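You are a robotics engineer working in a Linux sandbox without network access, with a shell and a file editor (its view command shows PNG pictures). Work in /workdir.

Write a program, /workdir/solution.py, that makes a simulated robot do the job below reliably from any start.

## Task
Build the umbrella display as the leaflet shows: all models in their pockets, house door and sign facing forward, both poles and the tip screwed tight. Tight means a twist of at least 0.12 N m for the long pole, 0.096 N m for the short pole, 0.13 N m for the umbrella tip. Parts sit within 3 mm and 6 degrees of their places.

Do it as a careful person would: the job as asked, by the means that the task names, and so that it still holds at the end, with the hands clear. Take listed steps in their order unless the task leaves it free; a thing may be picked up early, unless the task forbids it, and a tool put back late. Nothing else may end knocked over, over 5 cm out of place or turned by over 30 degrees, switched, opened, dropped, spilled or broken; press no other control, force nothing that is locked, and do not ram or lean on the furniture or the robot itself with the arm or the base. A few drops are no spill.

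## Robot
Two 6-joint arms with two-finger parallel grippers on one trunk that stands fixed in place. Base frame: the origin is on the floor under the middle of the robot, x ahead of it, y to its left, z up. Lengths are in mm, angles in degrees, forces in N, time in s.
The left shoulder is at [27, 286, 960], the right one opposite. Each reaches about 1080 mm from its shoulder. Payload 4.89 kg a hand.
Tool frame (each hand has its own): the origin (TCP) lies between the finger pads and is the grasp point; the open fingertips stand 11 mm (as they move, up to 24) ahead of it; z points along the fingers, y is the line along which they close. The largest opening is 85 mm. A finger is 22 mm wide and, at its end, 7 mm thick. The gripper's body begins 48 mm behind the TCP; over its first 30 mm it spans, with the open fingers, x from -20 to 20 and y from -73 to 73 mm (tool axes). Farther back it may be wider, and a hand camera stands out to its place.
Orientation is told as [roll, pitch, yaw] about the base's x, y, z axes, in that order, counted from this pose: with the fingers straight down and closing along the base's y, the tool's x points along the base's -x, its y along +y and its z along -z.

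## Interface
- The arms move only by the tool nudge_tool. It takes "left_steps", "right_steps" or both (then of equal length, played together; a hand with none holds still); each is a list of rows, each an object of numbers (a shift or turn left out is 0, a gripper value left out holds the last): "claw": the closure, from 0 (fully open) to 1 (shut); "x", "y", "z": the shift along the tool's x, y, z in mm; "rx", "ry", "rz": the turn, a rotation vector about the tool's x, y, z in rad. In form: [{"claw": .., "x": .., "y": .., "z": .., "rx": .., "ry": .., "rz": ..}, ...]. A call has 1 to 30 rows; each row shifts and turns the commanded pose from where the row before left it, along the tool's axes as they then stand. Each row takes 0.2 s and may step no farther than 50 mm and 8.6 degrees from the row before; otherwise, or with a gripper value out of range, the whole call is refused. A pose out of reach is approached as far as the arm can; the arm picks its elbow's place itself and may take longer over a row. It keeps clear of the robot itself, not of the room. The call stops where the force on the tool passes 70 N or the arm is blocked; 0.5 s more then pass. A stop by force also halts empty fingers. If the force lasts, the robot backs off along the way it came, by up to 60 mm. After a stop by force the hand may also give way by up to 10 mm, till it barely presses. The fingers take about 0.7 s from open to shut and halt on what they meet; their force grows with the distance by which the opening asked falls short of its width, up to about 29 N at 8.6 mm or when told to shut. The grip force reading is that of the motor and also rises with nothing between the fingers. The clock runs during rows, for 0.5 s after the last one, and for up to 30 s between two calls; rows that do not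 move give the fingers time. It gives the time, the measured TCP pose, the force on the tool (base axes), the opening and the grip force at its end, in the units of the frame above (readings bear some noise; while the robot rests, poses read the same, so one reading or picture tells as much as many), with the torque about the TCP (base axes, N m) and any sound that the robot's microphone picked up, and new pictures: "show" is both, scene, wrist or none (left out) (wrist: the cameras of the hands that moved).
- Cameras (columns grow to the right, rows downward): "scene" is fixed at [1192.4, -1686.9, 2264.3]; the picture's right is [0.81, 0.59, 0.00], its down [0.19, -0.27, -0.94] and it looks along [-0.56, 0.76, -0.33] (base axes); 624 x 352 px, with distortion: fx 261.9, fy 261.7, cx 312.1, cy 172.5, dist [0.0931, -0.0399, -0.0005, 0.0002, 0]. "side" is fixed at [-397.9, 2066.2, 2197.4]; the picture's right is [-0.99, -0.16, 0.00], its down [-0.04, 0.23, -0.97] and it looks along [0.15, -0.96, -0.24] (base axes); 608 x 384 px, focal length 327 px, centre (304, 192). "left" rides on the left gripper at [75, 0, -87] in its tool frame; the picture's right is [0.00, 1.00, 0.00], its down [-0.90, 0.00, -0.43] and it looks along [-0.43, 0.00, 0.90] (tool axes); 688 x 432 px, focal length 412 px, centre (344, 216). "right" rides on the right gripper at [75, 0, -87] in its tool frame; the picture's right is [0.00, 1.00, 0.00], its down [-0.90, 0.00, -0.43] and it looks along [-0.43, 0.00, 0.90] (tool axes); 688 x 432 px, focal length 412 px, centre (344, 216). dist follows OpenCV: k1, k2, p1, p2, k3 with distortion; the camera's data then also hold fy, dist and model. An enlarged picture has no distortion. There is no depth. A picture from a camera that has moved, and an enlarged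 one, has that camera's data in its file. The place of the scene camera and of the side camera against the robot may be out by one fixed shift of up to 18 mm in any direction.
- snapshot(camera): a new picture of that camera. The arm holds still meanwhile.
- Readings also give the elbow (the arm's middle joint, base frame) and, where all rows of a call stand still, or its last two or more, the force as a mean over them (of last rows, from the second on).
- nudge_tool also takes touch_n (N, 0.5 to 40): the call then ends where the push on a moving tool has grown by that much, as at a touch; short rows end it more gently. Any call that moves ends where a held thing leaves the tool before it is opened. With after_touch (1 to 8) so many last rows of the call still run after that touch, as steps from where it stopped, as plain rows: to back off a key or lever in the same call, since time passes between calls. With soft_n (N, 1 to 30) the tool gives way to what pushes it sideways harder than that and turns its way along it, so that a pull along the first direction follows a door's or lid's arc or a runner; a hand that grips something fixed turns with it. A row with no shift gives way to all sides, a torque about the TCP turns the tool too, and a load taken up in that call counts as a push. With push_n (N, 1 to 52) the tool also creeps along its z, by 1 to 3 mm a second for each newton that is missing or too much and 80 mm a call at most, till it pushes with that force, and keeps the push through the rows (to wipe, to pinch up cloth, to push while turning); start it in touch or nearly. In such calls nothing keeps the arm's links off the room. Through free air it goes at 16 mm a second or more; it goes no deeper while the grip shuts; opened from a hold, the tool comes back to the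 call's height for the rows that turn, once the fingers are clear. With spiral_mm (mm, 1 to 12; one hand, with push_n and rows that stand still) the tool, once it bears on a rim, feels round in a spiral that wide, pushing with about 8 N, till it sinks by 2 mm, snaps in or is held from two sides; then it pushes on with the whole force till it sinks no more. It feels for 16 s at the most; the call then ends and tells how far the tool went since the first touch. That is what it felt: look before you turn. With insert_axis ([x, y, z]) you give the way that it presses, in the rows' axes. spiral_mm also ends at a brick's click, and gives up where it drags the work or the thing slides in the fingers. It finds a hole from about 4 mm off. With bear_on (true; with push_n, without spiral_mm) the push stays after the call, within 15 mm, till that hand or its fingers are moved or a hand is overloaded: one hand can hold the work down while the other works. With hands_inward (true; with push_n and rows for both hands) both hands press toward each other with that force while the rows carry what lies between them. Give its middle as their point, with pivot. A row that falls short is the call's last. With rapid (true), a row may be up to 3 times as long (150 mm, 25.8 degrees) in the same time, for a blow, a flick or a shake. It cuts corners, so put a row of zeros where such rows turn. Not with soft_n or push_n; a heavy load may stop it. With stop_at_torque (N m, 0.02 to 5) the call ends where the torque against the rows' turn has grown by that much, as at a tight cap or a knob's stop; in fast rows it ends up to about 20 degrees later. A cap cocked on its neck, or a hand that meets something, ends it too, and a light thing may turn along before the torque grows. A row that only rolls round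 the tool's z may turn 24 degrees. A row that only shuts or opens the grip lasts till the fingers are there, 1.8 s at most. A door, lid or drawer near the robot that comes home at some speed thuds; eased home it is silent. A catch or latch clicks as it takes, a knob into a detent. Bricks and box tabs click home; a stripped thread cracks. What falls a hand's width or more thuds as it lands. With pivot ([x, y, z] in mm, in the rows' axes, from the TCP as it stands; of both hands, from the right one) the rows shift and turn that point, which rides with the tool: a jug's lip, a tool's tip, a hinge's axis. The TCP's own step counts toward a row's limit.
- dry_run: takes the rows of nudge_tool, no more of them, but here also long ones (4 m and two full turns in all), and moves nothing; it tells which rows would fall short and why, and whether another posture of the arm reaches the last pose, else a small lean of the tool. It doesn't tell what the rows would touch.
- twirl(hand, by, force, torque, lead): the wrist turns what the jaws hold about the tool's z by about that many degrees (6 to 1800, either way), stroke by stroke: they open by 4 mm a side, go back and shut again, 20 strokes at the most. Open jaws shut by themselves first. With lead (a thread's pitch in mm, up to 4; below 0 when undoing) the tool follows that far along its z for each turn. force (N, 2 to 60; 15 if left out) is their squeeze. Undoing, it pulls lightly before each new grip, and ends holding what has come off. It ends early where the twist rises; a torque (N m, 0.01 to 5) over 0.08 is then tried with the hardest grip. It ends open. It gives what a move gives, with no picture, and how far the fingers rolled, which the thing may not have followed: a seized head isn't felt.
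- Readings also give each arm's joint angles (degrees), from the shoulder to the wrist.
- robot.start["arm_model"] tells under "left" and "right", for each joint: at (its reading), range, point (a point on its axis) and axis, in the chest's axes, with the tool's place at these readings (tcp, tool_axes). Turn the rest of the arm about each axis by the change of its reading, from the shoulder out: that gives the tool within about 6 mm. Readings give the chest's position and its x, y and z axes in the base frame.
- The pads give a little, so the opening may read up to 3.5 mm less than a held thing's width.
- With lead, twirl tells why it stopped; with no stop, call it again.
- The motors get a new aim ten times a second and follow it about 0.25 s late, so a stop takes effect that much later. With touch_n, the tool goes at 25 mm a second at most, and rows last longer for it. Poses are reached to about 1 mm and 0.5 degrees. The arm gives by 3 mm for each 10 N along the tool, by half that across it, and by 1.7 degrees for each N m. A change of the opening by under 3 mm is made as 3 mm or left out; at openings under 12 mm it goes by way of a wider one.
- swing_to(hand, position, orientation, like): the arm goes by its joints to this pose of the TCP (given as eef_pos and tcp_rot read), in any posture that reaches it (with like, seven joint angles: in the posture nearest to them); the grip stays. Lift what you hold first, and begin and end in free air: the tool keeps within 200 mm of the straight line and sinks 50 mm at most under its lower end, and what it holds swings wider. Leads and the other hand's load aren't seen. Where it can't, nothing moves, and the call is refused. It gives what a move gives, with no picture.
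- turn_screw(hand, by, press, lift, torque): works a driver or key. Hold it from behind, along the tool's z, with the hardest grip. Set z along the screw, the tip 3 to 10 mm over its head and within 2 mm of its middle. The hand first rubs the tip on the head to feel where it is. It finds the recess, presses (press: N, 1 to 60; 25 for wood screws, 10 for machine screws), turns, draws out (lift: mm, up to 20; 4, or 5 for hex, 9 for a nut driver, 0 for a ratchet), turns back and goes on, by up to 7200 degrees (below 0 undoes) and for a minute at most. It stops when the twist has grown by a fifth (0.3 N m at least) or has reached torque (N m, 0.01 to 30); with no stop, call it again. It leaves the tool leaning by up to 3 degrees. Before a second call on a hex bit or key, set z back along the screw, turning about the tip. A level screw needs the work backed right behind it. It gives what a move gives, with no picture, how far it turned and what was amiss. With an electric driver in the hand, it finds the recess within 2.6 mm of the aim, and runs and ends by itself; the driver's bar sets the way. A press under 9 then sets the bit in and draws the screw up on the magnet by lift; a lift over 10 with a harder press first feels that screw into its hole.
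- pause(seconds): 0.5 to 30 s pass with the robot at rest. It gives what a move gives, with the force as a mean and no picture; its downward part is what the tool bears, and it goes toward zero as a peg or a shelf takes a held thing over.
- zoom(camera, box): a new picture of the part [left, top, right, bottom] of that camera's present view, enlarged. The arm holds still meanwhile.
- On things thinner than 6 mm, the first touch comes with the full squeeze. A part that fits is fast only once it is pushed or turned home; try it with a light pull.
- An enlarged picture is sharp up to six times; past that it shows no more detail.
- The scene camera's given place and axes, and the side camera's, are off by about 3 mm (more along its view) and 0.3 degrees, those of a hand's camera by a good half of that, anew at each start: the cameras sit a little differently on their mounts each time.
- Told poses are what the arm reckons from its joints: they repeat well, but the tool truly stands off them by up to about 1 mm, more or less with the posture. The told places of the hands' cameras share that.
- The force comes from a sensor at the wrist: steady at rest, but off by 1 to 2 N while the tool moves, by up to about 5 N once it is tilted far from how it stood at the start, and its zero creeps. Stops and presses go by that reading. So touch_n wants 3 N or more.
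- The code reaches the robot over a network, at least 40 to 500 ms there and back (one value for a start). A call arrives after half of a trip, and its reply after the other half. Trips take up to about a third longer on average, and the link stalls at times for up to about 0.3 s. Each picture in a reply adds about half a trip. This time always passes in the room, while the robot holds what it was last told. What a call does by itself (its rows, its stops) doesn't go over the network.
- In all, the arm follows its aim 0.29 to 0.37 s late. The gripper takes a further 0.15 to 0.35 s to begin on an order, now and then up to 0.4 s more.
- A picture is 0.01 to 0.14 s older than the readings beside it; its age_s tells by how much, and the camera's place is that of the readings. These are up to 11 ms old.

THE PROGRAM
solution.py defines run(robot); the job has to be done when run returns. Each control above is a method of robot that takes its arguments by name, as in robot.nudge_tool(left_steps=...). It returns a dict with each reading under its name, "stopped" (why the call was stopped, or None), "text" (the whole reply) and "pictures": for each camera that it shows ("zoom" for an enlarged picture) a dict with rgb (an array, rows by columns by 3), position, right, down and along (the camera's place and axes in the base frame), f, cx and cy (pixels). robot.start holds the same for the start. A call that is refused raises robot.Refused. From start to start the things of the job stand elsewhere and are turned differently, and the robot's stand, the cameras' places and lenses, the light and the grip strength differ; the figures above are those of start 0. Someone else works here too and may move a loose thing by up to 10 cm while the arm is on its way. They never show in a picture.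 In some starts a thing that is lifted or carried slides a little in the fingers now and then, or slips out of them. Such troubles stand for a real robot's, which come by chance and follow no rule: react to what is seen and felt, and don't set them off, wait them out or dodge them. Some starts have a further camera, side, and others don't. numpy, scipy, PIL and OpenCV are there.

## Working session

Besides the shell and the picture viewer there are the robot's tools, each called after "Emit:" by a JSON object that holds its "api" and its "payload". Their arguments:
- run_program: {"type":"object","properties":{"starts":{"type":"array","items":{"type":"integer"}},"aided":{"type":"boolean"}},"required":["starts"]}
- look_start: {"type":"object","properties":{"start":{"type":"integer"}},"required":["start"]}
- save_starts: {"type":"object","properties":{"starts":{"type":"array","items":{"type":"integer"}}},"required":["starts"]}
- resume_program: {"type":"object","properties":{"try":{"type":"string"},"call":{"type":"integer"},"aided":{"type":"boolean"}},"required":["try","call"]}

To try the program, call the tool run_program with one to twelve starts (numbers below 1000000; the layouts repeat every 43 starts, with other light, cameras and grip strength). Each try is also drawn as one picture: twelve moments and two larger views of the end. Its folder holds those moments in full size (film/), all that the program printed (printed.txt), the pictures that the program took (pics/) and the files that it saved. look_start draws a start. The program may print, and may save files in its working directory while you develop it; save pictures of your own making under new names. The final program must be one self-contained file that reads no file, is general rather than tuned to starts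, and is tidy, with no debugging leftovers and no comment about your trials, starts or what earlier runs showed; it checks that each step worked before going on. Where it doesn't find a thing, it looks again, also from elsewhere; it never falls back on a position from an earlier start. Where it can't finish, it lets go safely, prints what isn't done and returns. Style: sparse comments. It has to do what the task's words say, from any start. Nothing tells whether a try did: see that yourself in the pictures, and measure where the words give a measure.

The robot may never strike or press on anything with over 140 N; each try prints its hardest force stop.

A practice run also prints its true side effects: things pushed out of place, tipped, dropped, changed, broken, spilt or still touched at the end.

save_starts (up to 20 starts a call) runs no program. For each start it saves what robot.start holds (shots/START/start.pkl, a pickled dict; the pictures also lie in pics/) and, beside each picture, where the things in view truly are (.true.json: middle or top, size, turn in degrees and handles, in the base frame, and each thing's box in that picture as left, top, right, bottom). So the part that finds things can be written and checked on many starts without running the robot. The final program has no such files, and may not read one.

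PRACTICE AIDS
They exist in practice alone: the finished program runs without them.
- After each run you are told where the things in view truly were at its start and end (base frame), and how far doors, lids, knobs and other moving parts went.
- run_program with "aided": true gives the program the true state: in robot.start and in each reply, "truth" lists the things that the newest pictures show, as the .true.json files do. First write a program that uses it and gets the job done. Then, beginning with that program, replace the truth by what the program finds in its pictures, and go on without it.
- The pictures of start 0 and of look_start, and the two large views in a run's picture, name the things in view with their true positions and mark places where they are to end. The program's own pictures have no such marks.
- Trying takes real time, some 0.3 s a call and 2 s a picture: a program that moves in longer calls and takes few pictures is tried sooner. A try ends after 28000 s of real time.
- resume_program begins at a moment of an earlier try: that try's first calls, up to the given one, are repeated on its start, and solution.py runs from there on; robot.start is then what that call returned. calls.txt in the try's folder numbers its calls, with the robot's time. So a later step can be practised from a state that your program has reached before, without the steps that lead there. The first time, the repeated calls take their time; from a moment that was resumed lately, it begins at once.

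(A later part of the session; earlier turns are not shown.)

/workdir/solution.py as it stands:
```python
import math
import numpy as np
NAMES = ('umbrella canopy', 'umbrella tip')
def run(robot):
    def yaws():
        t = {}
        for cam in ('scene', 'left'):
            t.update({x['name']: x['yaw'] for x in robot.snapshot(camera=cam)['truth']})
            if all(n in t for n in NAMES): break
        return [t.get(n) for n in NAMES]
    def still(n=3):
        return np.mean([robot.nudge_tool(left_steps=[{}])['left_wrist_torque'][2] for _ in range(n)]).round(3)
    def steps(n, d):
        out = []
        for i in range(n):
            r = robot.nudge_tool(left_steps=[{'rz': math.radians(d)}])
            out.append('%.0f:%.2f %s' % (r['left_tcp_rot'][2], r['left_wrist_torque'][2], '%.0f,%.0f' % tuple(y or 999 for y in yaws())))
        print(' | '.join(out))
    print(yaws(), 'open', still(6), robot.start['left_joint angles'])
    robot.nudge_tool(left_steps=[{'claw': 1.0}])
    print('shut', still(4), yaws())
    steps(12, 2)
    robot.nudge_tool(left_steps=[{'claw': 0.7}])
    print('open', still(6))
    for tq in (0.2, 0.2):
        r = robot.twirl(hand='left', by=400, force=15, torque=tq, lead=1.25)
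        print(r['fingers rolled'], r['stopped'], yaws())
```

```bash
cd /workdir; ./build.sh; awk 'length>120{print FILENAME": "FNR}' solution.py; python -m pyflakes solution.py 2>&1 | head; cat src/b_shapes.py src/c_vision.py
```

```text
python3.13: No module named pyflakes
# ---------------------------------------------------------------- shapes

ANY = (-999, 999)
PAINTS = {  # ranges of hue, of saturation and of brightness against the table
    'teal': ((152, 195), (0.17, 9), (0.1, 9)), 'green': ((62, 108), (0.2, 9), (0.2, 9)),
    'sky': ((197, 214), (0.13, 9), (0.2, 9)), 'blue': ((215, 248), (0.2, 9), (0.15, 9)),
    'red': ((-12, 15), (0.35, 9), (0.2, 9)), 'orange': ((16, 29), (0.6, 9), (0.2, 9)),
    'wood': ((23, 35), (0.35, 0.63), (0.3, 9)), 'brass': ((33, 62), (0.5, 9), (0.15, 9)),
    'white': (ANY, (-9, 0.3), (0.68, 9)), 'grey': (ANY, (-9, 0.2), (-9, 0.95)),
    'steel': (ANY, (-9, 0.35), ANY), 'black': (ANY, ANY, (-9, 0.5))}
PAINT_NAMES = list(PAINTS)
WHITE = PAINT_NAMES.index('white')


class Solid:
    """A convex piece of one paint."""

    def __init__(self, paint, corners):
        self.paint, self.corners = PAINT_NAMES.index(paint), np.array(corners, float)
        hull = ConvexHull(self.corners)
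        planes, face = np.unique(hull.equations.round(5) + 0.0, axis=0, return_inverse=True)
        face = face.ravel()
        self.normals, self.offsets = planes[:, :3], planes[:, 3]
        self.centre = (self.corners.min(0) + self.corners.max(0)) / 2
        self.radius = norm(self.corners - self.centre).max()
        self.triangles = self.corners[hull.simplices]
        self.edges = [(*self.corners[np.delete(hull.simplices[i], k)], self.normals[face[i]], self.normals[face[j]])
                      for i, row in enumerate(hull.neighbors) for k, j in enumerate(row) if face[i] < face[j]]

    def meet(self, origin, rays):
        """Indices of the unit rays that hit, and their depths."""
        v = self.centre - origin
        near = np.flatnonzero(v @ v - (rays @ v) ** 2 < self.radius ** 2)
        slope = rays[near] @ self.normals.T
        slope[slope == 0] = 1e-12
        t = -(self.normals @ origin + self.offsets) / slope
        enter, leave = np.where(slope < 0, t, -np.inf).max(1), np.where(slope > 0, t, np.inf).min(1)
        hit = (enter < leave) & (enter > 0)
        return near[hit], enter[hit]

    def skin(self, spacing):
        points = []
        for a, b, c in self.triangles:
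            n = math.ceil(max(norm(b - a), norm(c - a), norm(c - b)) / spacing)
            i, j = np.nonzero(np.add.outer(np.arange(n + 1), np.arange(n + 1)) <= n)
            points.append(a + np.outer(i, b - a) / n + np.outer(j, c - a) / n)
        points = np.vstack(points)
        return points[np.unique(np.floor(points / spacing * 1.5), axis=0, return_index=True)[1]]


class Model:
    def __init__(self, *solids):
        self.solids = solids
        self.corners = np.vstack([s.corners for s in solids])
        self.edges = np.array([e for s in solids for e in s.edges])
        self.centre = (self.corners.min(0) + self.corners.max(0)) / 2
        self.radius = norm(self.corners - self.centre).max()


def box(paint, x, y, z):
    """Each span is a pair, or a half width about the middle."""
    return Solid(paint, list(product(*[s if isinstance(s, tuple) else (-s, s) for s in (x, y, z)])))


def mirrored(paint, axis, corners):
    corners = np.array(corners, float)
    return Solid(paint, np.vstack([corners, corners * (1 - 2 * np.eye(3)[axis])]))


def lathe(paint, profile, sides=24, at=(0, 0), span=(0, 360)):
    angles = np.radians(np.arange(span[0], min(span[1] + 1, span[0] + 360), 360 / sides))
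    return Solid(paint, [(at[0] + r * math.cos(a), at[1] + r * math.sin(a), z) for r, z in profile for a in angles])


def stud(foot, top, at=(0, 0)):
    return lathe('steel', [(3.9, foot), (3.9, top - 2), (3, top)], 12, at)


def cast(origin, rays, scene):
    """Depth, paint and owner of what each ray meets first among (model, pose) pairs."""
    depth, paint, owner = np.full(len(rays), np.inf), np.full(len(rays), -1), np.full(len(rays), -1)
    for k, (model, T) in enumerate(scene):
        o = apply(inv(T), origin)
        d = rays @ T[:3, :3]
        v = model.centre - o
        near = np.flatnonzero(v @ v - (d @ v) ** 2 < model.radius ** 2)
        d = d[near]
        for solid in model.solids if len(near) else ():
            i, t = solid.meet(o, d)
            i = near[i]
            first = t < depth[i]
            i = i[first]
            depth[i], paint[i], owner[i] = t[first], solid.paint, k
    return depth, paint, owner


def fingertip(width):
    """How far the fingertips stand ahead of the TCP."""
    return math.sqrt(57.5 ** 2 - (width / 2 - 5.7) ** 2) - 33


@lru_cache(None)
def fingers(width):
    h, tip = width / 2, fingertip(width)
    solids = [box('black', 20, 42, (-100, -48))]
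    for s in (1, -1):
        solids += [box('black', 11, (s * h, s * (h + 7)), (tip - 37, tip)),
                   box('black', 8, (s * (h + 7), s * (h + 13.5)), (tip - 40, tip - 6)),
                   mirrored('black', 0, [(x, s * y, z) for x, y, z in [
                       (14, h + 1, tip - 37), (14, h + 15, tip - 37), (14, h + 1, tip - 50), (14, h + 33, tip - 44),
                       (20, 10, -66), (14, 73, -66), (20, 10, -86), (14, 73, -86)]])]
    return Model(*solids)


@lru_cache(None)
def hand_points(width):
    body = [box('black', (30, 100), 19, (-135, -83)), box('black', (-55, -30), 20, (-120, -82)),
            lathe('black', [(40, -100), (40, -190)], 12)]
    fine = [s.skin(3) for s in fingers(width).solids[1:] if s.radius < 25]
    coarse = [s.skin(7) for s in (*fingers(width).solids, *body) if s.radius >= 25]
    return np.vstack(fine + coarse)


# ---------------------------------------------------------------- pictures

TABLE_TINT = np.array([1.08, 1.0, 0.87])
SIDE = 2  # pixels from an edge to where the paints on its two sides are read


def band(values, span, soft):
    return np.clip(np.minimum(values - span[0], span[1] - values) / soft + 0.5, 0, 1)


class View:
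    def __init__(self, picture, arm):
        axes = Rotation.from_matrix(np.column_stack([picture[k] for k in ('right', 'down', 'along')])).as_matrix()
        self.told = pose(picture['position'], axes)
        self.f, self.middle = picture['f'], np.array([picture['cx'], picture['cy']]) - 0.5
        self.rgb, self.arm, self.tool = picture['rgb'], arm, arm.at
        self.size = np.array(self.rgb.shape[1::-1])
        self.fingers = (fingers(round(min(arm.width, 85))), arm.at)

    @property
    def lens(self):
        return self.told @ self.arm.lens_fix

    @cached_property
    def colour(self):
        return cv2.GaussianBlur((self.rgb * (TABLE_TINT / self.arm.table_colour)).astype(np.float32), (0, 0), 0.7)

    @cached_property
    def paints(self):
        """For each paint, how well each pixel fits it, from 0 to 1."""
        hue, saturation, value = cv2.split(cv2.cvtColor(self.colour, cv2.COLOR_RGB2HSV))
        hue[hue > 320] -= 360
        return np.array([band(hue, h, 4) * band(saturation, s, 0.08) * band(value, v, 0.15)
                         for h, s, v in PAINTS.values()], np.float16)

    @cached_property
    def contrast(self):
        slope = np.dstack([cv2.Sobel(self.colour, -1, *d) for d in ((0, 1), (1, 0))])
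        slope = norm(slope) / 4
        return cv2.dilate(slope / (slope + 0.12), np.ones((3, 3)))

    def project(self, points):
        p = apply(inv(self.lens), points)
        return p[..., :2] / np.maximum(p[..., 2:], 1) * self.f + self.middle

    def rays(self, pixels):
        d = np.column_stack([(pixels - self.middle) / self.f, np.ones(len(pixels))]) @ self.lens[:3, :3].T
        return d / norm(d)[:, None]

    def cast(self, pixels, scene):
        return cast(self.lens[:3, 3], self.rays(pixels), [*scene, self.fingers])

    def unexplained(self, pixels, scene):
        """How ill the paints of the scene fit these pixels, from 0 to 1."""
        paint = self.cast(pixels, scene)[1]
        return 1 - self.paints[(paint, *self.index(pixels))].astype(float) * ((paint >= 0) & (paint != WHITE))

    def on_level(self, pixel, z):
        eye, ray = self.lens[:3, 3], self.rays(np.array([pixel]))[0]
        return eye + ray * (z - eye[2]) / min(ray[2], -1e-6)

    def scale(self, point):
        """Pixels to the millimetre."""
        return self.f / max(apply(inv(self.lens), point)[2], 1)

    def inside(self, pixels, margin=0):
        return np.all((pixels >= margin) & (pixels <= self.size - 1 - margin), axis=-1)

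    def index(self, pixels):
        p = np.clip(np.rint(pixels), 0, self.size - 1).astype(int)
        return p[..., 1], p[..., 0]


def outline(view, own, others):
    """Points on the visible edges of own, their normals in the picture and the paints on both sides."""
    eye, ends = view.lens[:3, 3], []
    for model, T in own:
        a, _, n1, n2 = model.edges.transpose(1, 0, 2)
        look = apply(inv(T), eye) - a
        front1, front2 = (look * n1).sum(1) > 0, (look * n2).sum(1) > 0
        ends.append(apply(T, model.edges[(front1 != front2) | (front1 & ((n1 * n2).sum(1) < 0.75)), :2]))
    ends = np.vstack(ends)
    along = np.diff(view.project(ends), axis=1)[:, 0]
    length = np.clip(norm(along), 1e-6, 700)
    total = np.cumsum(length)
    at = np.arange(1, total[-1], np.clip(total[-1] / 700, 2, 12))
    i = np.searchsorted(total, at)
    points = ends[i, 1] + (ends[i, 0] - ends[i, 1]) * ((total[i] - at) / length[i])[:, None]
    normals = along[i, ::-1] * (1, -1) / np.maximum(norm(along[i]), 1e-6)[:, None]
    pixels = view.project(points)
    seen = np.flatnonzero(view.inside(pixels, 4))
    seen = seen[view.cast(pixels[seen], own + others)[0] > norm(points[seen] - eye) - 0.25]
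    points, normals, pixels = points[seen], normals[seen], pixels[seen]
    sides = [view.cast(pixels + s * normals, own + others) for s in (-SIDE, SIDE)]
    free = np.all([owner != len(own + others) for _, _, owner in sides], axis=0)
    return points[free], normals[free], np.array([paint[free] for _, paint, _ in sides])


def edges(view, pixels, normals, paints, reach):
    """How far along each normal, within reach pixels, the picture has an edge between these paints, and how clearly."""
    if not len(pixels):
        return np.zeros((2, 0))
    k, distinct = 2 * SIDE, paints[0] != paints[1]
    steps = np.arange(-round(2 * reach) - k, round(2 * reach) + k + 1) / 2
    grid = (pixels[:, None] + steps[:, None] * normals[:, None]).astype(np.float32)
    colours = cv2.remap(view.colour, grid, None, cv2.INTER_LINEAR, borderMode=cv2.BORDER_REPLICATE)
    slope = np.pad(norm(colours[:, 4:] - colours[:, :-4]), ((0, 0), (2, 2)))
    before, here, after = slope[:, k - 1:-k - 1], slope[:, k:-k], slope[:, k + 1:1 - k]
    faint = 0.04 + 0.04 * np.minimum(colours[:, k:-k].max(2), 1)
    clear = here ** 2 / (here ** 2 + faint ** 2) * (here > before) * (here >= after)
    rows, columns = view.index(grid)
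    dark = 0.7 * band(colours.max(2), (-9, 0.25), 0.15)
    first, second = np.s_[:, :-2 * k], np.s_[:, 2 * k:]
    for paint, near, far in ((paints[0], first, second), (paints[1], second, first)):
        like = view.paints[paint[:, None], rows, columns].astype(np.float32)
        clear *= np.where(paint[:, None] >= 0, np.maximum(0.15 + 0.85 * like, dark)[near], 1)
        clear *= np.where(((paint >= 0) & distinct)[:, None], 1 - 0.6 * like[far], 1)
    i, j = np.arange(len(pixels)), (clear * (1 - 0.5 * (steps[k:-k] / (reach + 0.5)) ** 2)).argmax(1)
    bend = np.minimum(before[i, j] - 2 * here[i, j] + after[i, j], -1e-6)
    return steps[k:-k][j] + np.clip((before[i, j] - after[i, j]) / bend / 4, -0.3, 0.3), clear[i, j]


def trace(view, own, others, reach):
    """Outline points, their normals, where the picture has that edge along each normal, how clearly,
    and whether the paint changes there."""
    points, normals, paints = outline(view, own, others)
    pixels, distinct = view.project(points), paints[0] != paints[1]
    scale = view.scale(apply(own[0][1], own[0][0].centre))
    offset, clear = edges(view, pixels, normals, paints, np.clip(reach * scale, 1.5, 40))
    return points, normals, (pixels * normals).sum(1) + offset, clear, distinct


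def stayed(before, after, model, hold):
    """The share of a load's crosswise edges that two views from the same hand show at the same pixels."""
    points, normals, paints = outline(before, [(model, before.tool @ hold)], [])
    (was, clear), (now, still) = (edges(v, before.project(points), normals, 0 * paints - 1, 3) for v in (before, after))
    weight = normals[:, 1] ** 2 * (clear > 0.5)
    return weight @ ((abs(now - was) < 0.8) & (still > 0.25)) / max(weight.sum(), 1)


def align(views, own, others, frame, spread, reaches=(4, 2, 1, 0.6), arm=None):
    """The rigid move that lays own on its edges in the views; spread is its likely size along and about
    the axes of frame (mm, degrees). With arm, the mounting of that arm's camera is solved for as well."""
    stiffness = 1 / np.r_[spread[:3], np.radians(spread[3:]), [2.5] * 3, [0.006] * 3] ** 2
    state = np.r_[np.zeros(6), untwist(arm.lens_fix) if arm else np.zeros(6)]
    move = np.eye(4)
    for reach in reaches:
        traces = [trace(view, [(model, move @ T) for model, T in own], others, reach) for view in views]
        traces = [(view, apply(inv(move), points), normals, target, clear * np.where(distinct, 1, 0.5 * (reach <= 2)))
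                  for view, (points, normals, target, clear, distinct) in zip(views, traces) if len(points) > 8]
        for _ in range(4):
            H, g = np.diag(stiffness), -stiffness * state
            for view, points, normals, target, weight in traces:
                world = apply(move, points)
                p = apply(inv(view.lens), world)
                size = p[:, 2] / view.f
                error = (target - (view.project(world) * normals).sum(1)) * size
                across = np.column_stack([normals, -(normals * p[:, :2]).sum(1) / p[:, 2]])
                local = across @ view.lens[:3, :3].T @ frame[:3, :3]
                lever = apply(inv(frame), world) - state[:3]
                J = np.hstack([local, np.cross(lever, local), -across, -np.cross(p, across)])
                J[:, 6:] *= view.arm is arm
                w = weight / (1 + (error / np.maximum(reach / 3, 0.5 * size)) ** 2) ** 2
                w = w / (0.2 ** 2 + (0.4 * size) ** 2) * min(1, 60 / len(w))
                H, g = H + J.T @ (w[:, None] * J), g + J.T @ (w * error)
            state = state + np.linalg.solve(H, g)
            move = frame @ twist(state[:6]) @ inv(frame)
            if arm:
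                arm.lens_fix = twist(state[6:])
    return move


def window(view, model, T, cells):
    """A square grid of pixels round the model."""
    centre = apply(T, model.centre)
    step = 2.3 * model.radius * view.scale(centre) / cells
    grid = np.dstack(np.meshgrid(*[np.arange(cells) - (cells - 1) / 2] * 2)).reshape(-1, 2)
    return view.project(centre) + grid * step, step


def agreement(views, model, T, others):
    """How well the views bear out the model at T, from 0 to 1, and how many views' worth of it they show."""
    colour, found, sought, shown = np.zeros((2, len(PAINTS))), 0.0, 1e-6, 0.0
    for view in views:
        pixels, _ = window(view, model, T, 56)
        whole = (cast(view.lens[:3, 3], view.rays(pixels), [(model, T)])[2] == 0).sum()
        pixels = pixels[view.inside(pixels)]
        _, paint, owner = view.cast(pixels, [(model, T)] + others)
        pixels, paint = pixels[owner == 0], paint[owner == 0]
        if len(pixels) < 0.15 * whole + 1:
            continue
        shown += len(pixels) / whole
        colour += [np.bincount(paint, w, len(PAINTS)) for w in (view.paints[(paint, *view.index(pixels))], None)]
        points, normals, target, clear, distinct = trace(view, [(model, T)], others, 1.2)
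        near = abs(target - (view.project(points) * normals).sum(1)) < 0.7 + 0.5 * view.scale(apply(T, model.centre))
        weight = np.where(distinct, 1, 0.25)
        found += weight @ (near & (clear > np.where(distinct, 0.12, 0.3)))
        sought += weight.sum()
    share = np.sqrt(colour[1])
    return (colour[0] / np.maximum(share, 1)).sum() / max(share.sum(), 1) * found / sought, shown


def novelty(views, model, T, others):
    """The share of the model's pixels that fit its paints but not those of the things behind it."""
    fresh = [np.zeros(1)]
    for view in views:
        pixels, _ = window(view, model, T, 40)
        pixels = pixels[view.inside(pixels)]
        _, paint, owner = view.cast(pixels, [(model, T)] + others)
        pixels, paint = pixels[owner == 0], paint[owner == 0]
        fresh.append(view.paints[(paint, *view.index(pixels))] * view.unexplained(pixels, others))
    return np.concatenate(fresh).mean()
```

```bash
cd /workdir; cat src/c_world.py src/e_plan.py; sed -n 296,332p src/f_job.py
```

```text
# ---------------------------------------------------------------- finding things

GOOD = 0.45  # agreement at which a thing counts as seen
RESTING, LEANING = (6, 6, 0.8, 0.5, 0.5, 12), (6, 6, 5, 12, 12, 12)


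def patches(thing, view, others):
    """Masks of what nothing known accounts for: the thing's main paint, and any of its paints over other things."""
    grid = np.dstack(np.meshgrid(np.arange(1.5, view.size[0], 4), np.arange(1.5, view.size[1], 4)))
    _, paint, owner = (a.reshape(grid.shape[:2]) for a in view.cast(grid.reshape(-1, 2), others))
    cell = view.index(grid)
    unsure = (paint == WHITE) | (owner == len(others))
    its_own = view.paints[thing.paints].max(0)[cell] > 0.5
    covered = its_own & (paint >= 0) & ~unsure & (view.paints[(paint, *cell)] < 0.3)
    covered = cv2.morphologyEx(covered.astype(np.uint8), cv2.MORPH_OPEN, np.ones((3, 3)))
    taken = cv2.dilate((unsure | (paint == thing.key)).astype(np.uint8), np.ones((2, 2)))
    covered, taken = (cv2.resize(m, view.size, interpolation=cv2.INTER_NEAREST) > 0 for m in (covered, taken))
    keyed = (view.paints[thing.key] > 0.5) & ~taken
    if thing.key == WHITE:
        grey = np.clip(view.colour[..., 2] * 110, 0, 255).astype(np.uint8)
        keyed &= grey > 1.12 * cv2.medianBlur(grey, 71)
    return keyed, keyed | covered


def blobs(thing, view, masks):
    """Middles of the patches in the masks that are about as large as the thing."""
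    found = {}
    for mask in masks:
        mask = cv2.morphologyEx(mask.astype(np.uint8), cv2.MORPH_OPEN, np.ones((3, 3)))
        _, _, stats, middles = cv2.connectedComponentsWithStats(mask)
        for area, middle in zip(stats[1:, 4], middles[1:]):
            spot = view.on_level(middle, TABLE + 15)
            share = area / (thing.model.radius * view.scale(spot)) ** 2
            if 0.07 < share < 12 and 150 < spot[0] < 1100 and abs(spot[1]) < 800:
                found[tuple(middle)] = min(share, 1)
    return [np.array(middle) for middle in sorted(found, key=found.get, reverse=True)[:8 * len(masks)]]


def support(points, scene):
    """The level of the table, the pole board or the base at these points."""
    level = np.full(np.shape(points)[:-1], TABLE)
    for model, T in scene:
        slab = model.solids[0].corners
        if len(slab) == 8 and slab[:, 2].max() <= BASE_TOP and slab[:, 0].max() > 70:
            over = np.all(abs(apply(inv(T), points)[..., :2]) < slab[:, :2].max(0) - 3, axis=-1)
            level[over] = TABLE + round(slab[:, 2].max())
    return level[()]


def guesses(thing, view, middle, others, rests, cells=30, slack=5):
    """Scored poses of the thing round a patch, by sliding its silhouettes over the picture."""
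    levels = {TABLE} | {support(view.on_level(middle, TABLE + z), others) for z in (15, 30, 45)}
    step = 2.4 * norm(thing.model.corners - thing.anchor).max() * view.scale(view.on_level(middle, TABLE + 25)) / cells
    n = cells + 2 * slack
    grid = middle + (np.dstack(np.meshgrid(np.arange(n), np.arange(n))) - (n - 1) / 2) * step
    known = view.inside(grid) & (view.cast(grid.reshape(-1, 2), [])[2] < 0).reshape(n, n)
    paints, cell = thing.paints, view.index(grid)
    fresh = 0.4 + 0.6 * view.unexplained(grid.reshape(-1, 2), others).reshape(n, n)
    layers = np.where(known, [view.paints[p][cell] * fresh for p in paints] + [view.contrast[cell]], 0.25)
    windows = sliding_window_view(layers.astype(np.float32), (cells, cells), (1, 2)).transpose(1, 2, 0, 3, 4)
    windows = windows.reshape((2 * slack + 1) ** 2, -1)
    rays = view.rays(grid[slack:-slack, slack:-slack].reshape(-1, 2))
    scored = []
    for level, rest in product(levels, rests):
        for yaw in thing.headings(rest, 15):
            T = turn('z', yaw) @ rest
            anchor = apply(T, thing.anchor)
            T = pose(view.on_level(middle, level + anchor[2]) - anchor) @ T
            paint = cast(view.lens[:3, 3], rays, [(thing.model, T)])[1].reshape(cells, cells)
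            own = np.array([paint == p for p in paints], np.float32)
            roots = np.sqrt(own.sum((1, 2)))
            body = (paint >= 0).astype(np.uint8)
            rim = cv2.dilate(body, np.ones((3, 3))) - body
            weights = own / (np.maximum(roots, 1) * max(roots.sum(), 1))[:, None, None]
            weights[paints.index(thing.key)] -= 0.6 * rim / max(rim.sum(), 1) * (thing.key != WHITE)
            edge = body - cv2.erode(body, np.ones((3, 3))) + rim
            score = windows @ np.r_[weights.ravel(), 0.5 * edge.ravel() / max(edge.sum(), 1)].astype(np.float32)
            offset = np.array(divmod(score.argmax(), 2 * slack + 1))[::-1] - slack
            T = pose(view.on_level(middle + offset * step, level + anchor[2]) - apply(T, thing.anchor)) @ T
            scored.append((score.max() - 0.15 * (support(apply(T, thing.model.centre), others) != level), T))
    return scored


def facing(thing, T, views, others):
    """Square millimetres of picture that speak for T rather than T turned half round, less those against."""
    vote = 0
    for view in views:
        pixels, step = window(view, thing.model, T, 90)
        pixels = pixels[view.inside(pixels)]
        _, a, first = view.cast(pixels, [(thing.model, T)] + others)
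        _, b, second = view.cast(pixels, [(thing.model, T @ turn('z', 180))] + others)
        differ = (first == 0) & (second == 0) & (a != b)
        cells = view.index(pixels[differ])
        like = view.paints[(a[differ], *cells)].astype(float) - view.paints[(b[differ], *cells)]
        vote += like.sum() * (step / view.scale(T[:3, 3])) ** 2
    return vote


def levelled(thing, T):
    """T with a slight lean from a resting pose taken out."""
    up = T[:3, :3] @ max((R[2, :3] for R in thing.rests), key=lambda v: v @ T[2, :3])
    if not thing.period and abs(T[2, 2]) < 0.5:
        up = UP - T[:3, 2] * T[2, 2]
    if up[2] < math.cos(math.radians(3)):
        return T
    centre = pose(apply(T, thing.model.centre))
    return centre @ twist(np.r_[0, 0, 0, np.cross(up, UP)]) @ inv(centre) @ T


def refine(thing, T, views, others, spread=RESTING):
    """The pose near T that fits best, and its agreement."""
    centre = apply(T, thing.model.centre)
    views = [v for v in views if v.inside(v.project(centre), -thing.model.radius * v.scale(centre) / 2)]
    if not views:
        return 0, T
    start = levelled(thing, T)
    reaches = (14, 8, 4, 2, 1, 0.6) if thing.model.radius > 100 else (6, 3, 1.5, 0.8, 0.6)
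    T = align(views, [(thing.model, start)], others, pose(centre), spread, reaches) @ start
    if not thing.period:
        T = T @ turn('z', -heading(inv(start) @ T))
    if thing.two_faced and facing(thing, T, views, others) < -5:
        T = T @ turn('z', 180)
    score, shown = agreement(views, thing.model, T, others)
    corners = apply(T, thing.model.corners)
    if (support(corners, others) - corners[:, 2]).max() > 7.5:
        return 0, T
    on_top = 1.2 + (corners[:, 2].min() - TABLE) / 10
    return score * np.minimum([shown / 0.5, on_top, 0.3 + 3.5 * novelty(views, thing.model, T, others)], 1).prod(), T


def search(thing, views, others, hints=(), rests=(np.eye(4),), spread=RESTING):
    """The best agreement and pose of the thing anywhere in the views, lying in one of these ways."""
    fallen = len(rests) > 1
    scored = [guess for view in views for middle in blobs(thing, view, patches(thing, view, others)[:1 + fallen])
              for guess in guesses(thing, view, middle, others, rests)]
    tries = []
    for _, T in sorted(scored, key=lambda g: -g[0]):
        if len(tries) < (10 if fallen else 6) and all(gap(T, U) > 12 or angle(T, U) > 25 for U in tries):
            tries.append(T)
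    return best_of(*(refine(thing, T, views, others, spread) for T in [*hints, *tries]))


def best_of(*finds):
    return max(finds, key=lambda find: find[0], default=(0, None))


def table_points(views, points, scene):
    """For each view: where it shows these points of the table top, and whether nothing known hides them."""
    for view in views:
        pixels = view.project(points)
        free = view.inside(pixels, 2)
        free[free] = view.cast(pixels[free], scene)[2] < 0
        yield view, pixels, free


def find_leaflet(views, base, scene):
    """The leaflet's front edge is the long straight line on the table behind the base."""
    xs, ys = np.arange(-400, 401, 8), np.arange(70, 330)
    points = apply(base, np.dstack([*np.meshgrid(xs, ys), np.zeros((len(ys), len(xs)))]))
    total, count = np.zeros((2, len(ys) - 2, len(xs)), np.float32)
    for view, pixels, free in table_points(views, points, scene):
        grey = np.log(cv2.remap(view.colour.mean(2), pixels.astype(np.float32), None, cv2.INTER_LINEAR) + 0.05)
        free = cv2.erode(free.astype(np.uint8), np.ones((9, 3)))[1:-1]
        total += np.clip(grey[2:] - grey[:-2], -0.1, 0.1) * free
        count += free
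    slope, lines = total / (count + 0.5), []
    for yaw in np.arange(-20, 20.1, 0.5):
        shear = np.array([[1, 0, 0], [8 * math.tan(math.radians(yaw)), 1, -400 * math.tan(math.radians(yaw))]])
        sheared = cv2.warpAffine(slope, shear, slope.shape[::-1], flags=cv2.INTER_LINEAR | cv2.WARP_INVERSE_MAP)
        strength = abs(cv2.blur(sheared, (53, 1)))[55:200, 30:-30]
        lines.append((strength.max(), yaw, strength))
    top, yaw, strength = max(lines, key=lambda line: line[0])
    row = np.flatnonzero(strength.max(1) > 0.6 * top)[0]
    x = xs[30 + strength.max(0).argmax()]
    return base @ shift(x, ys[56 + row] + x * math.tan(math.radians(yaw))) @ turn('z', yaw)


# ---------------------------------------------------------------- free room

MAP_ORIGIN, MAP_SIZE = np.array([100, -850]), np.array([1200, 1800])
MARGINS = (1, 2, 4, 7, 12, 25, 60)
CLUTTER_HEIGHT = 75


def map_cells(points):
    return tuple(np.clip(points[:, :2] - MAP_ORIGIN + 0.5, 0, MAP_SIZE - 1).astype(int).T)


def find_clutter(views, scene):
    """Cells of the map where every view shows something coloured that is not part of the kit."""
    grid = np.dstack(np.meshgrid(*[np.arange(2.5, n, 5) for n in MAP_SIZE], indexing='ij')) + MAP_ORIGIN
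    votes = np.zeros((2, *grid.shape[:2]))
    coloured = [PAINT_NAMES.index(p) for p in ('wood', 'red', 'orange', 'blue', 'black')]
    for view, pixels, free in table_points(views, np.dstack([grid, np.full(grid.shape[:2], TABLE)]), scene):
        free = cv2.erode(free.astype(np.uint8), np.ones((3, 3)))
        votes += [free * (view.paints[coloured].max(0)[view.index(pixels)] > 0.4), free]
    mask = cv2.morphologyEx((votes[0] > 0.6 * votes[1]).astype(np.uint8), cv2.MORPH_OPEN, np.ones((4, 4)))
    return cv2.resize(mask, MAP_SIZE[::-1], interpolation=cv2.INTER_NEAREST) > 0


class Room:
    """Heights of everything on the table, widened by each of the margins."""

    def __init__(self, scene, clutter):
        height = np.where(clutter, TABLE + CLUTTER_HEIGHT, TABLE).astype(np.float32)
        for model, T in scene:
            corners = apply(T, model.corners)[:, :2] - MAP_ORIGIN
            low, high = (np.clip(c, 0, MAP_SIZE - 1).astype(int) for c in (corners.min(0), corners.max(0) + 2))
            cells = np.mgrid[low[0]:high[0], low[1]:high[1]].reshape(2, -1)
            eye = np.r_[T[:2, 3], 1e5]
            rays = np.column_stack([cells.T + MAP_ORIGIN, np.full(cells.shape[1], T[2, 3])]) - eye
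            rays /= norm(rays)[:, None]
            top = eye[2] + rays[:, 2] * cast(eye, rays, [(model, T)])[0]
            height[tuple(cells)] = np.maximum(height[tuple(cells)], top)
        self.heights = {}
        for before, margin in zip((0, *MARGINS), MARGINS):
            shape = cv2.MORPH_ELLIPSE if margin < 20 else cv2.MORPH_RECT
            height = cv2.dilate(height, cv2.getStructuringElement(shape, (2 * (margin - before) + 1,) * 2))
            self.heights[margin] = height

    def above(self, points, margin, headroom):
        return bool((points[:, 2] > self.heights[margin][map_cells(points)] + headroom).all())

    def clearance(self, points, headroom=1.4):
        """The widest margin, up to 12, that the points keep on a vertical way in and out; 0 if none."""
        return max(takewhile(lambda margin: self.above(points, margin, headroom), MARGINS[:5]), default=0)


# ---------------------------------------------------------------- planning

Plan = namedtuple('Plan', 'cost arm grip lying pick opening goal')
CROWDING = {12: 0, 7: 0.2, 4: 0.8, 2: 2.5, 1: 5}  # cost of working with that much clearance
HOVER, DRAG = 45, 20


def takes(part, T):
    """Cost, grip, the part's pose and the tool's pose for each way to take the part at T."""
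    T = levelled(part, T)
    for grip in part.grips:
        if grip.axis is not None:
            spins = [0, 180]
        elif abs(T[2, 2]) > 0.85:
            spins = range(0, 360, 15)
        else:
            spins = [math.degrees(math.atan2(T[2, 1], T[2, 0])) + a for a in (0, 180)]
        for spin in spins:
            if grip.axis is None:
                lying, across = T, (T @ turn('z', spin))[:3, Y]
                if not part.period:
                    lying = T @ turn('z', spin)
            else:
                lying, across = T, T[:3, grip.axis] * (-1 if spin else 1)
            if abs(across[2]) > 0.4:
                continue
            down = across * across[2] - UP
            square = max((s * T[:3, k] for k in range(3) for s in (1, -1)), key=lambda v: v @ down)
            down = square if square @ down > 0.9 and abs(square @ across) < 0.01 else down / norm(down)
            frame = pose(apply(T, grip.point), np.column_stack([np.cross(across, down), across, down]))
            for tilt, (rank, depth) in product(range(-60, 61, 15), enumerate(grip.depths)):
                for side in (0, 4, -4, 8, -8) if tilt or abs(T[2, 2]) < 0.85 else (0,):
                    pick = frame @ turn('y', tilt) @ shift(side, 0, depth - fingertip(grip.width))
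                    shallow = max(1.5 - depth - 5 * abs(pick[:3, Z] @ T[:3, Z]), 0) * (grip.axis is None)
                    cost = grip.cost + (lean_of(pick) / 30) ** 2 + rank + (side / 5) ** 2 + 5 * shallow
                    yield cost, grip, lying, pick


def fits(part, hold, width):
    """Whether the shut fingers touch the part only with their pads."""
    points = apply(inv(hold), hand_points(round(width) + 3))
    points = points[norm(points - part.model.centre) < part.model.radius + 2]
    return all(((points @ s.normals.T + s.offsets).max(1) > 1).all() for s in part.model.solids)


def elbow_room(arm, room, T, width, opening):
    """The clearance of the hand at T, opened that far and free to shut; 0 if it can't get there from above."""
    q = arm.joints(T)
    if q is None or arm.joints(shift(z=HOVER) @ T) is None or not room.above(arm.links(q), 60, 62):
        return 0
    return room.clearance(apply(T @ shift(z=fingertip(width) - fingertip(opening)), hand_points(round(opening))))


def strain(q):
    """The cost of a posture of the wrist."""
    return max(q[3], 0) + q[4] ** 2 + abs(q[5]) / 8


def placing(arm, room, part, hold, width, goals, roll=0):
    """The cheapest of the goal poses for a part held like this, with its cost."""
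    options, best = [], (math.inf, None)
    for goal in goals:
        T = goal @ inv(hold)
        q = arm.joints(T) if -T[2, 2] > 0.2 else None
        if q is not None and arm.joints(shift(z=part.entry + 30) @ T) is not None:
            options.append(((lean_of(T) / 30) ** 2 + strain(q) + abs(q[5] - roll) / 8, T, goal))
    for cost, T, goal in sorted(options, key=lambda o: o[0]):
        if cost >= best[0]:
            break
        cost += CROWDING.get(elbow_room(arm, room, T, width, min(width + 6, 85)), math.inf)
        if cost < best[0]:
            best = cost, goal
    return best


def plan_move(arms, room, part, T, goals):
    """The cheapest way for one hand to take the part at T and set it down at one of the goals."""
    best, fitting, placings = None, {}, {}
    for cost, grip, lying, pick in sorted(takes(part, T), key=lambda t: t[0]):
        if best and cost >= best.cost:
            break
        hold = inv(pick) @ lying
        key = (hold.round(2) + 0.0).tobytes()
        for arm in arms:
            q = arm.joints(pick)
            if q is not None and key not in fitting:
                fitting[key] = fits(part, hold, grip.width)
            if q is None or not fitting[key]:
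                continue
            if (arm, key) not in placings:
                placings[arm, key] = placing(arm, room, part, hold, grip.width, goals)
            total = cost + placings[arm, key][0] + strain(q) + 1.5 * (arm.side < 0)
            for play in (7, 4, 2):
                if total + CROWDING[play] >= (best.cost if best else math.inf):
                    break
                opening = min(grip.width + 2 * play + 1, 85)
                clear = min(elbow_room(arm, room, pick, grip.width, opening), play + 5 * (play == 7))
                if clear and (not best or total + CROWDING[clear] < best.cost):
                    best = Plan(total + CROWDING[clear], arm, grip, lying, pick, opening, placings[arm, key][1])
    return best


def plan_drag(arms, room, part):
    """An arm, its pose with the shut fingertips on the part, and a shift that draws the part into the open."""
    points, spot = apply(part.pose, part.skin), apply(part.pose, part.anchor)
    spot[2] = points[norm(points[:, :2] - spot[:2]) < 9, 2].max()
    level = max(points[:, 2].min(), TABLE)
    free = cv2.distanceTransform((room.heights[1] < level + 4).astype(np.uint8), cv2.DIST_L2, 5)

    def openness(course):
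        way = [points + turn('z', course)[:3, X] * DRAG * k for k in (0.3, 0.6, 1)]
        return np.sqrt(np.minimum(free[map_cells(np.vstack(way))], 40)).mean()

    for lean, course in product((0, 30), sorted(range(0, 360, 15), key=openness)[:-7:-1]):
        move = pose(turn('z', course)[:3, X] * DRAG)
        for ahead, roll, arm in product((0, 3), (0, 180, 90, 270), arms):
            tips = pose(spot) @ turn('z', course) @ shift(ahead) @ turn('y', lean)
            T = tips @ shift(z=fingertip(0)) @ turn('z', roll) @ DOWN
            if elbow_room(arm, room, T, 0, 0) and elbow_room(arm, room, move @ T, 0, 0):
                return arm, T, move
    raise Stuck('no hand can take the %s' % part.name)


def route(arm, room, goal):
    """Poses that take the hand and its load to the goal, as low as is safely clear; None if there are none."""
    points = hand_points(round(min(arm.width, 85)))[::3]
    if arm.load:
        points = np.vstack([points, apply(arm.hold, arm.load.skin)])

    def raised(T, level):
        T = shift(z=max(level - T[2, 3], 0)) @ T
        inward = (arm.root - T[:3, 3]) * (1, 1, 0)
        nearer = (pose(inward / norm(inward) * d) @ T for d in range(0, 150, 10))
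        return next((U for U in nearer if arm.joints(U, 4) is not None), T)

    def clear(T):
        q = arm.joints(T, 4)
        return q is not None and room.above(apply(T, points), 25, 18) and room.above(arm.links(q), 60, 75)

    lowest = min(arm.aim[2, 3], goal[2, 3])
    for level in np.arange(lowest if arm.load else max(lowest, TABLE + 125), 1250, 10 if arm.load else 20):
        A, B = raised(arm.aim, level), raised(goal, level)
        arc = arm.arc(A, B, 32 if arm.load else 46)
        if arc and clear(A) and all(map(clear, arc)):
            up, down = between(arm.aim, A, 25), between(B, goal, 20)
            return up * (gap(arm.aim, A) > 0.1) + arc + down * (gap(B, goal) > 0.1)
    return None


def vantages(arm, room, centre, stand_off, leans=(0, 20, 40)):
    """Lean and pose for each way in which the arm can look at the point."""
    outward = math.degrees(math.atan2(*(centre - arm.root)[1::-1]))
    for lean, yaw in product(leans, range(-150, 151, 15)):
        T = pose(centre) @ turn('z', outward) @ turn('y', -lean) @ turn('z', yaw) @ DOWN @ shift(22, 0, -stand_off)
        q = arm.joints(T)
        if q is not None and room.above(apply(T, hand_points(85)[::3]), 25, 20) and room.above(arm.links(q), 60, 80):
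            yield lean, T


def diverse(options, count):
    """That many poses out of the vantages, as unlike each other as can be."""
    chosen = [T for _, T in options[:1]]

    def novelty(option):
        lean, T = option
        return min(angle(T, U) + 2 * abs(lean - lean_of(U)) for U in chosen) - lean

    while 0 < len(chosen) < count:
        chosen.append(max(options, key=novelty)[1])
    return chosen
        if score > before - 0.03:
            arm.hold, before = hold, score
        if not still:
            moves = [shift(z=z) @ turn('y', a) for z, a in product((0, -4, -8, 4), (0, -7, 7))]
            score, hold = best(moves, (0.12, 0.4, 3, 0.5, 2, 5), (4, 2, 1, 0.6, 0.6))
            if score > max(before + 0.1 + angle(hold, arm.hold) / 100, 0.4):
                arm.hold, arm.hold_view = hold, view
            elif before < 0.08:
                return None
        return view

    def seat_shift(self, view, sight):
        """How far the base and its topmost stud stand beside their reckoned place.
        A level view can't tell how far off they are, so there the last look from above counts."""
        frame = pose(self.base.pose[:3, 3], np.column_stack([sight, np.cross(UP, sight), UP]))
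        move = np.eye(4)

        def fitted(things, spread, reaches):
            own = [(t.model, move @ t.pose) for t in things]
            return align([view], own, self.scene(*things), frame, (*spread, 0.01, 0.01, 0.01), reaches) @ move

        if view.lens[2, 2] > -0.6:
            drift = (self.seen_from_above - self.base.pose)[:3, 3]
            move = pose(sight * (drift @ sight) * (norm(drift) < 7))
            move = fitted(self.stack(), (0.05, 2, 0.5), (4, 2, 1, 0.6))
        for pole in [part for part in self.stack() if part.torque][-1:]:
            move = fitted([pole], (0.5, 0.5, 0.1), (1.2, 0.8, 0.6))
        return shift(*move[:2, 3])

    # ---- handling

    def seats(self, part):
        """The poses in which the part may be let go on the base; a thread holds it above its seat."""
        seat = self.base.pose @ part.seat @ shift(z=THREAD_RUN if part.torque else 0)
        return [seat @ turn('z', yaw + part.lead) for yaw in range(0, 360, part.period or 10)]

    def offset(self, part, T):
```

```bash
cd /workdir; grep -n -i 'truth\|debug\|open(\|pickle\|trial\|start [0-9]' solution.py; wc -l solution.py; md5sum solution.py; cp solution.py final_candidate_1.py
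```

```text
1388:            trials = [self.fit_hold(arm, view, move, spread, reaches) for move in moves]
1389:            return max(trials, key=lambda t: t[0] - gap(t[1], arm.hold) / 100 - angle(t[1], arm.hold) / 100)
1829 solution.py
2f52456643437ba4768bdf4d1464c284  solution.py
```

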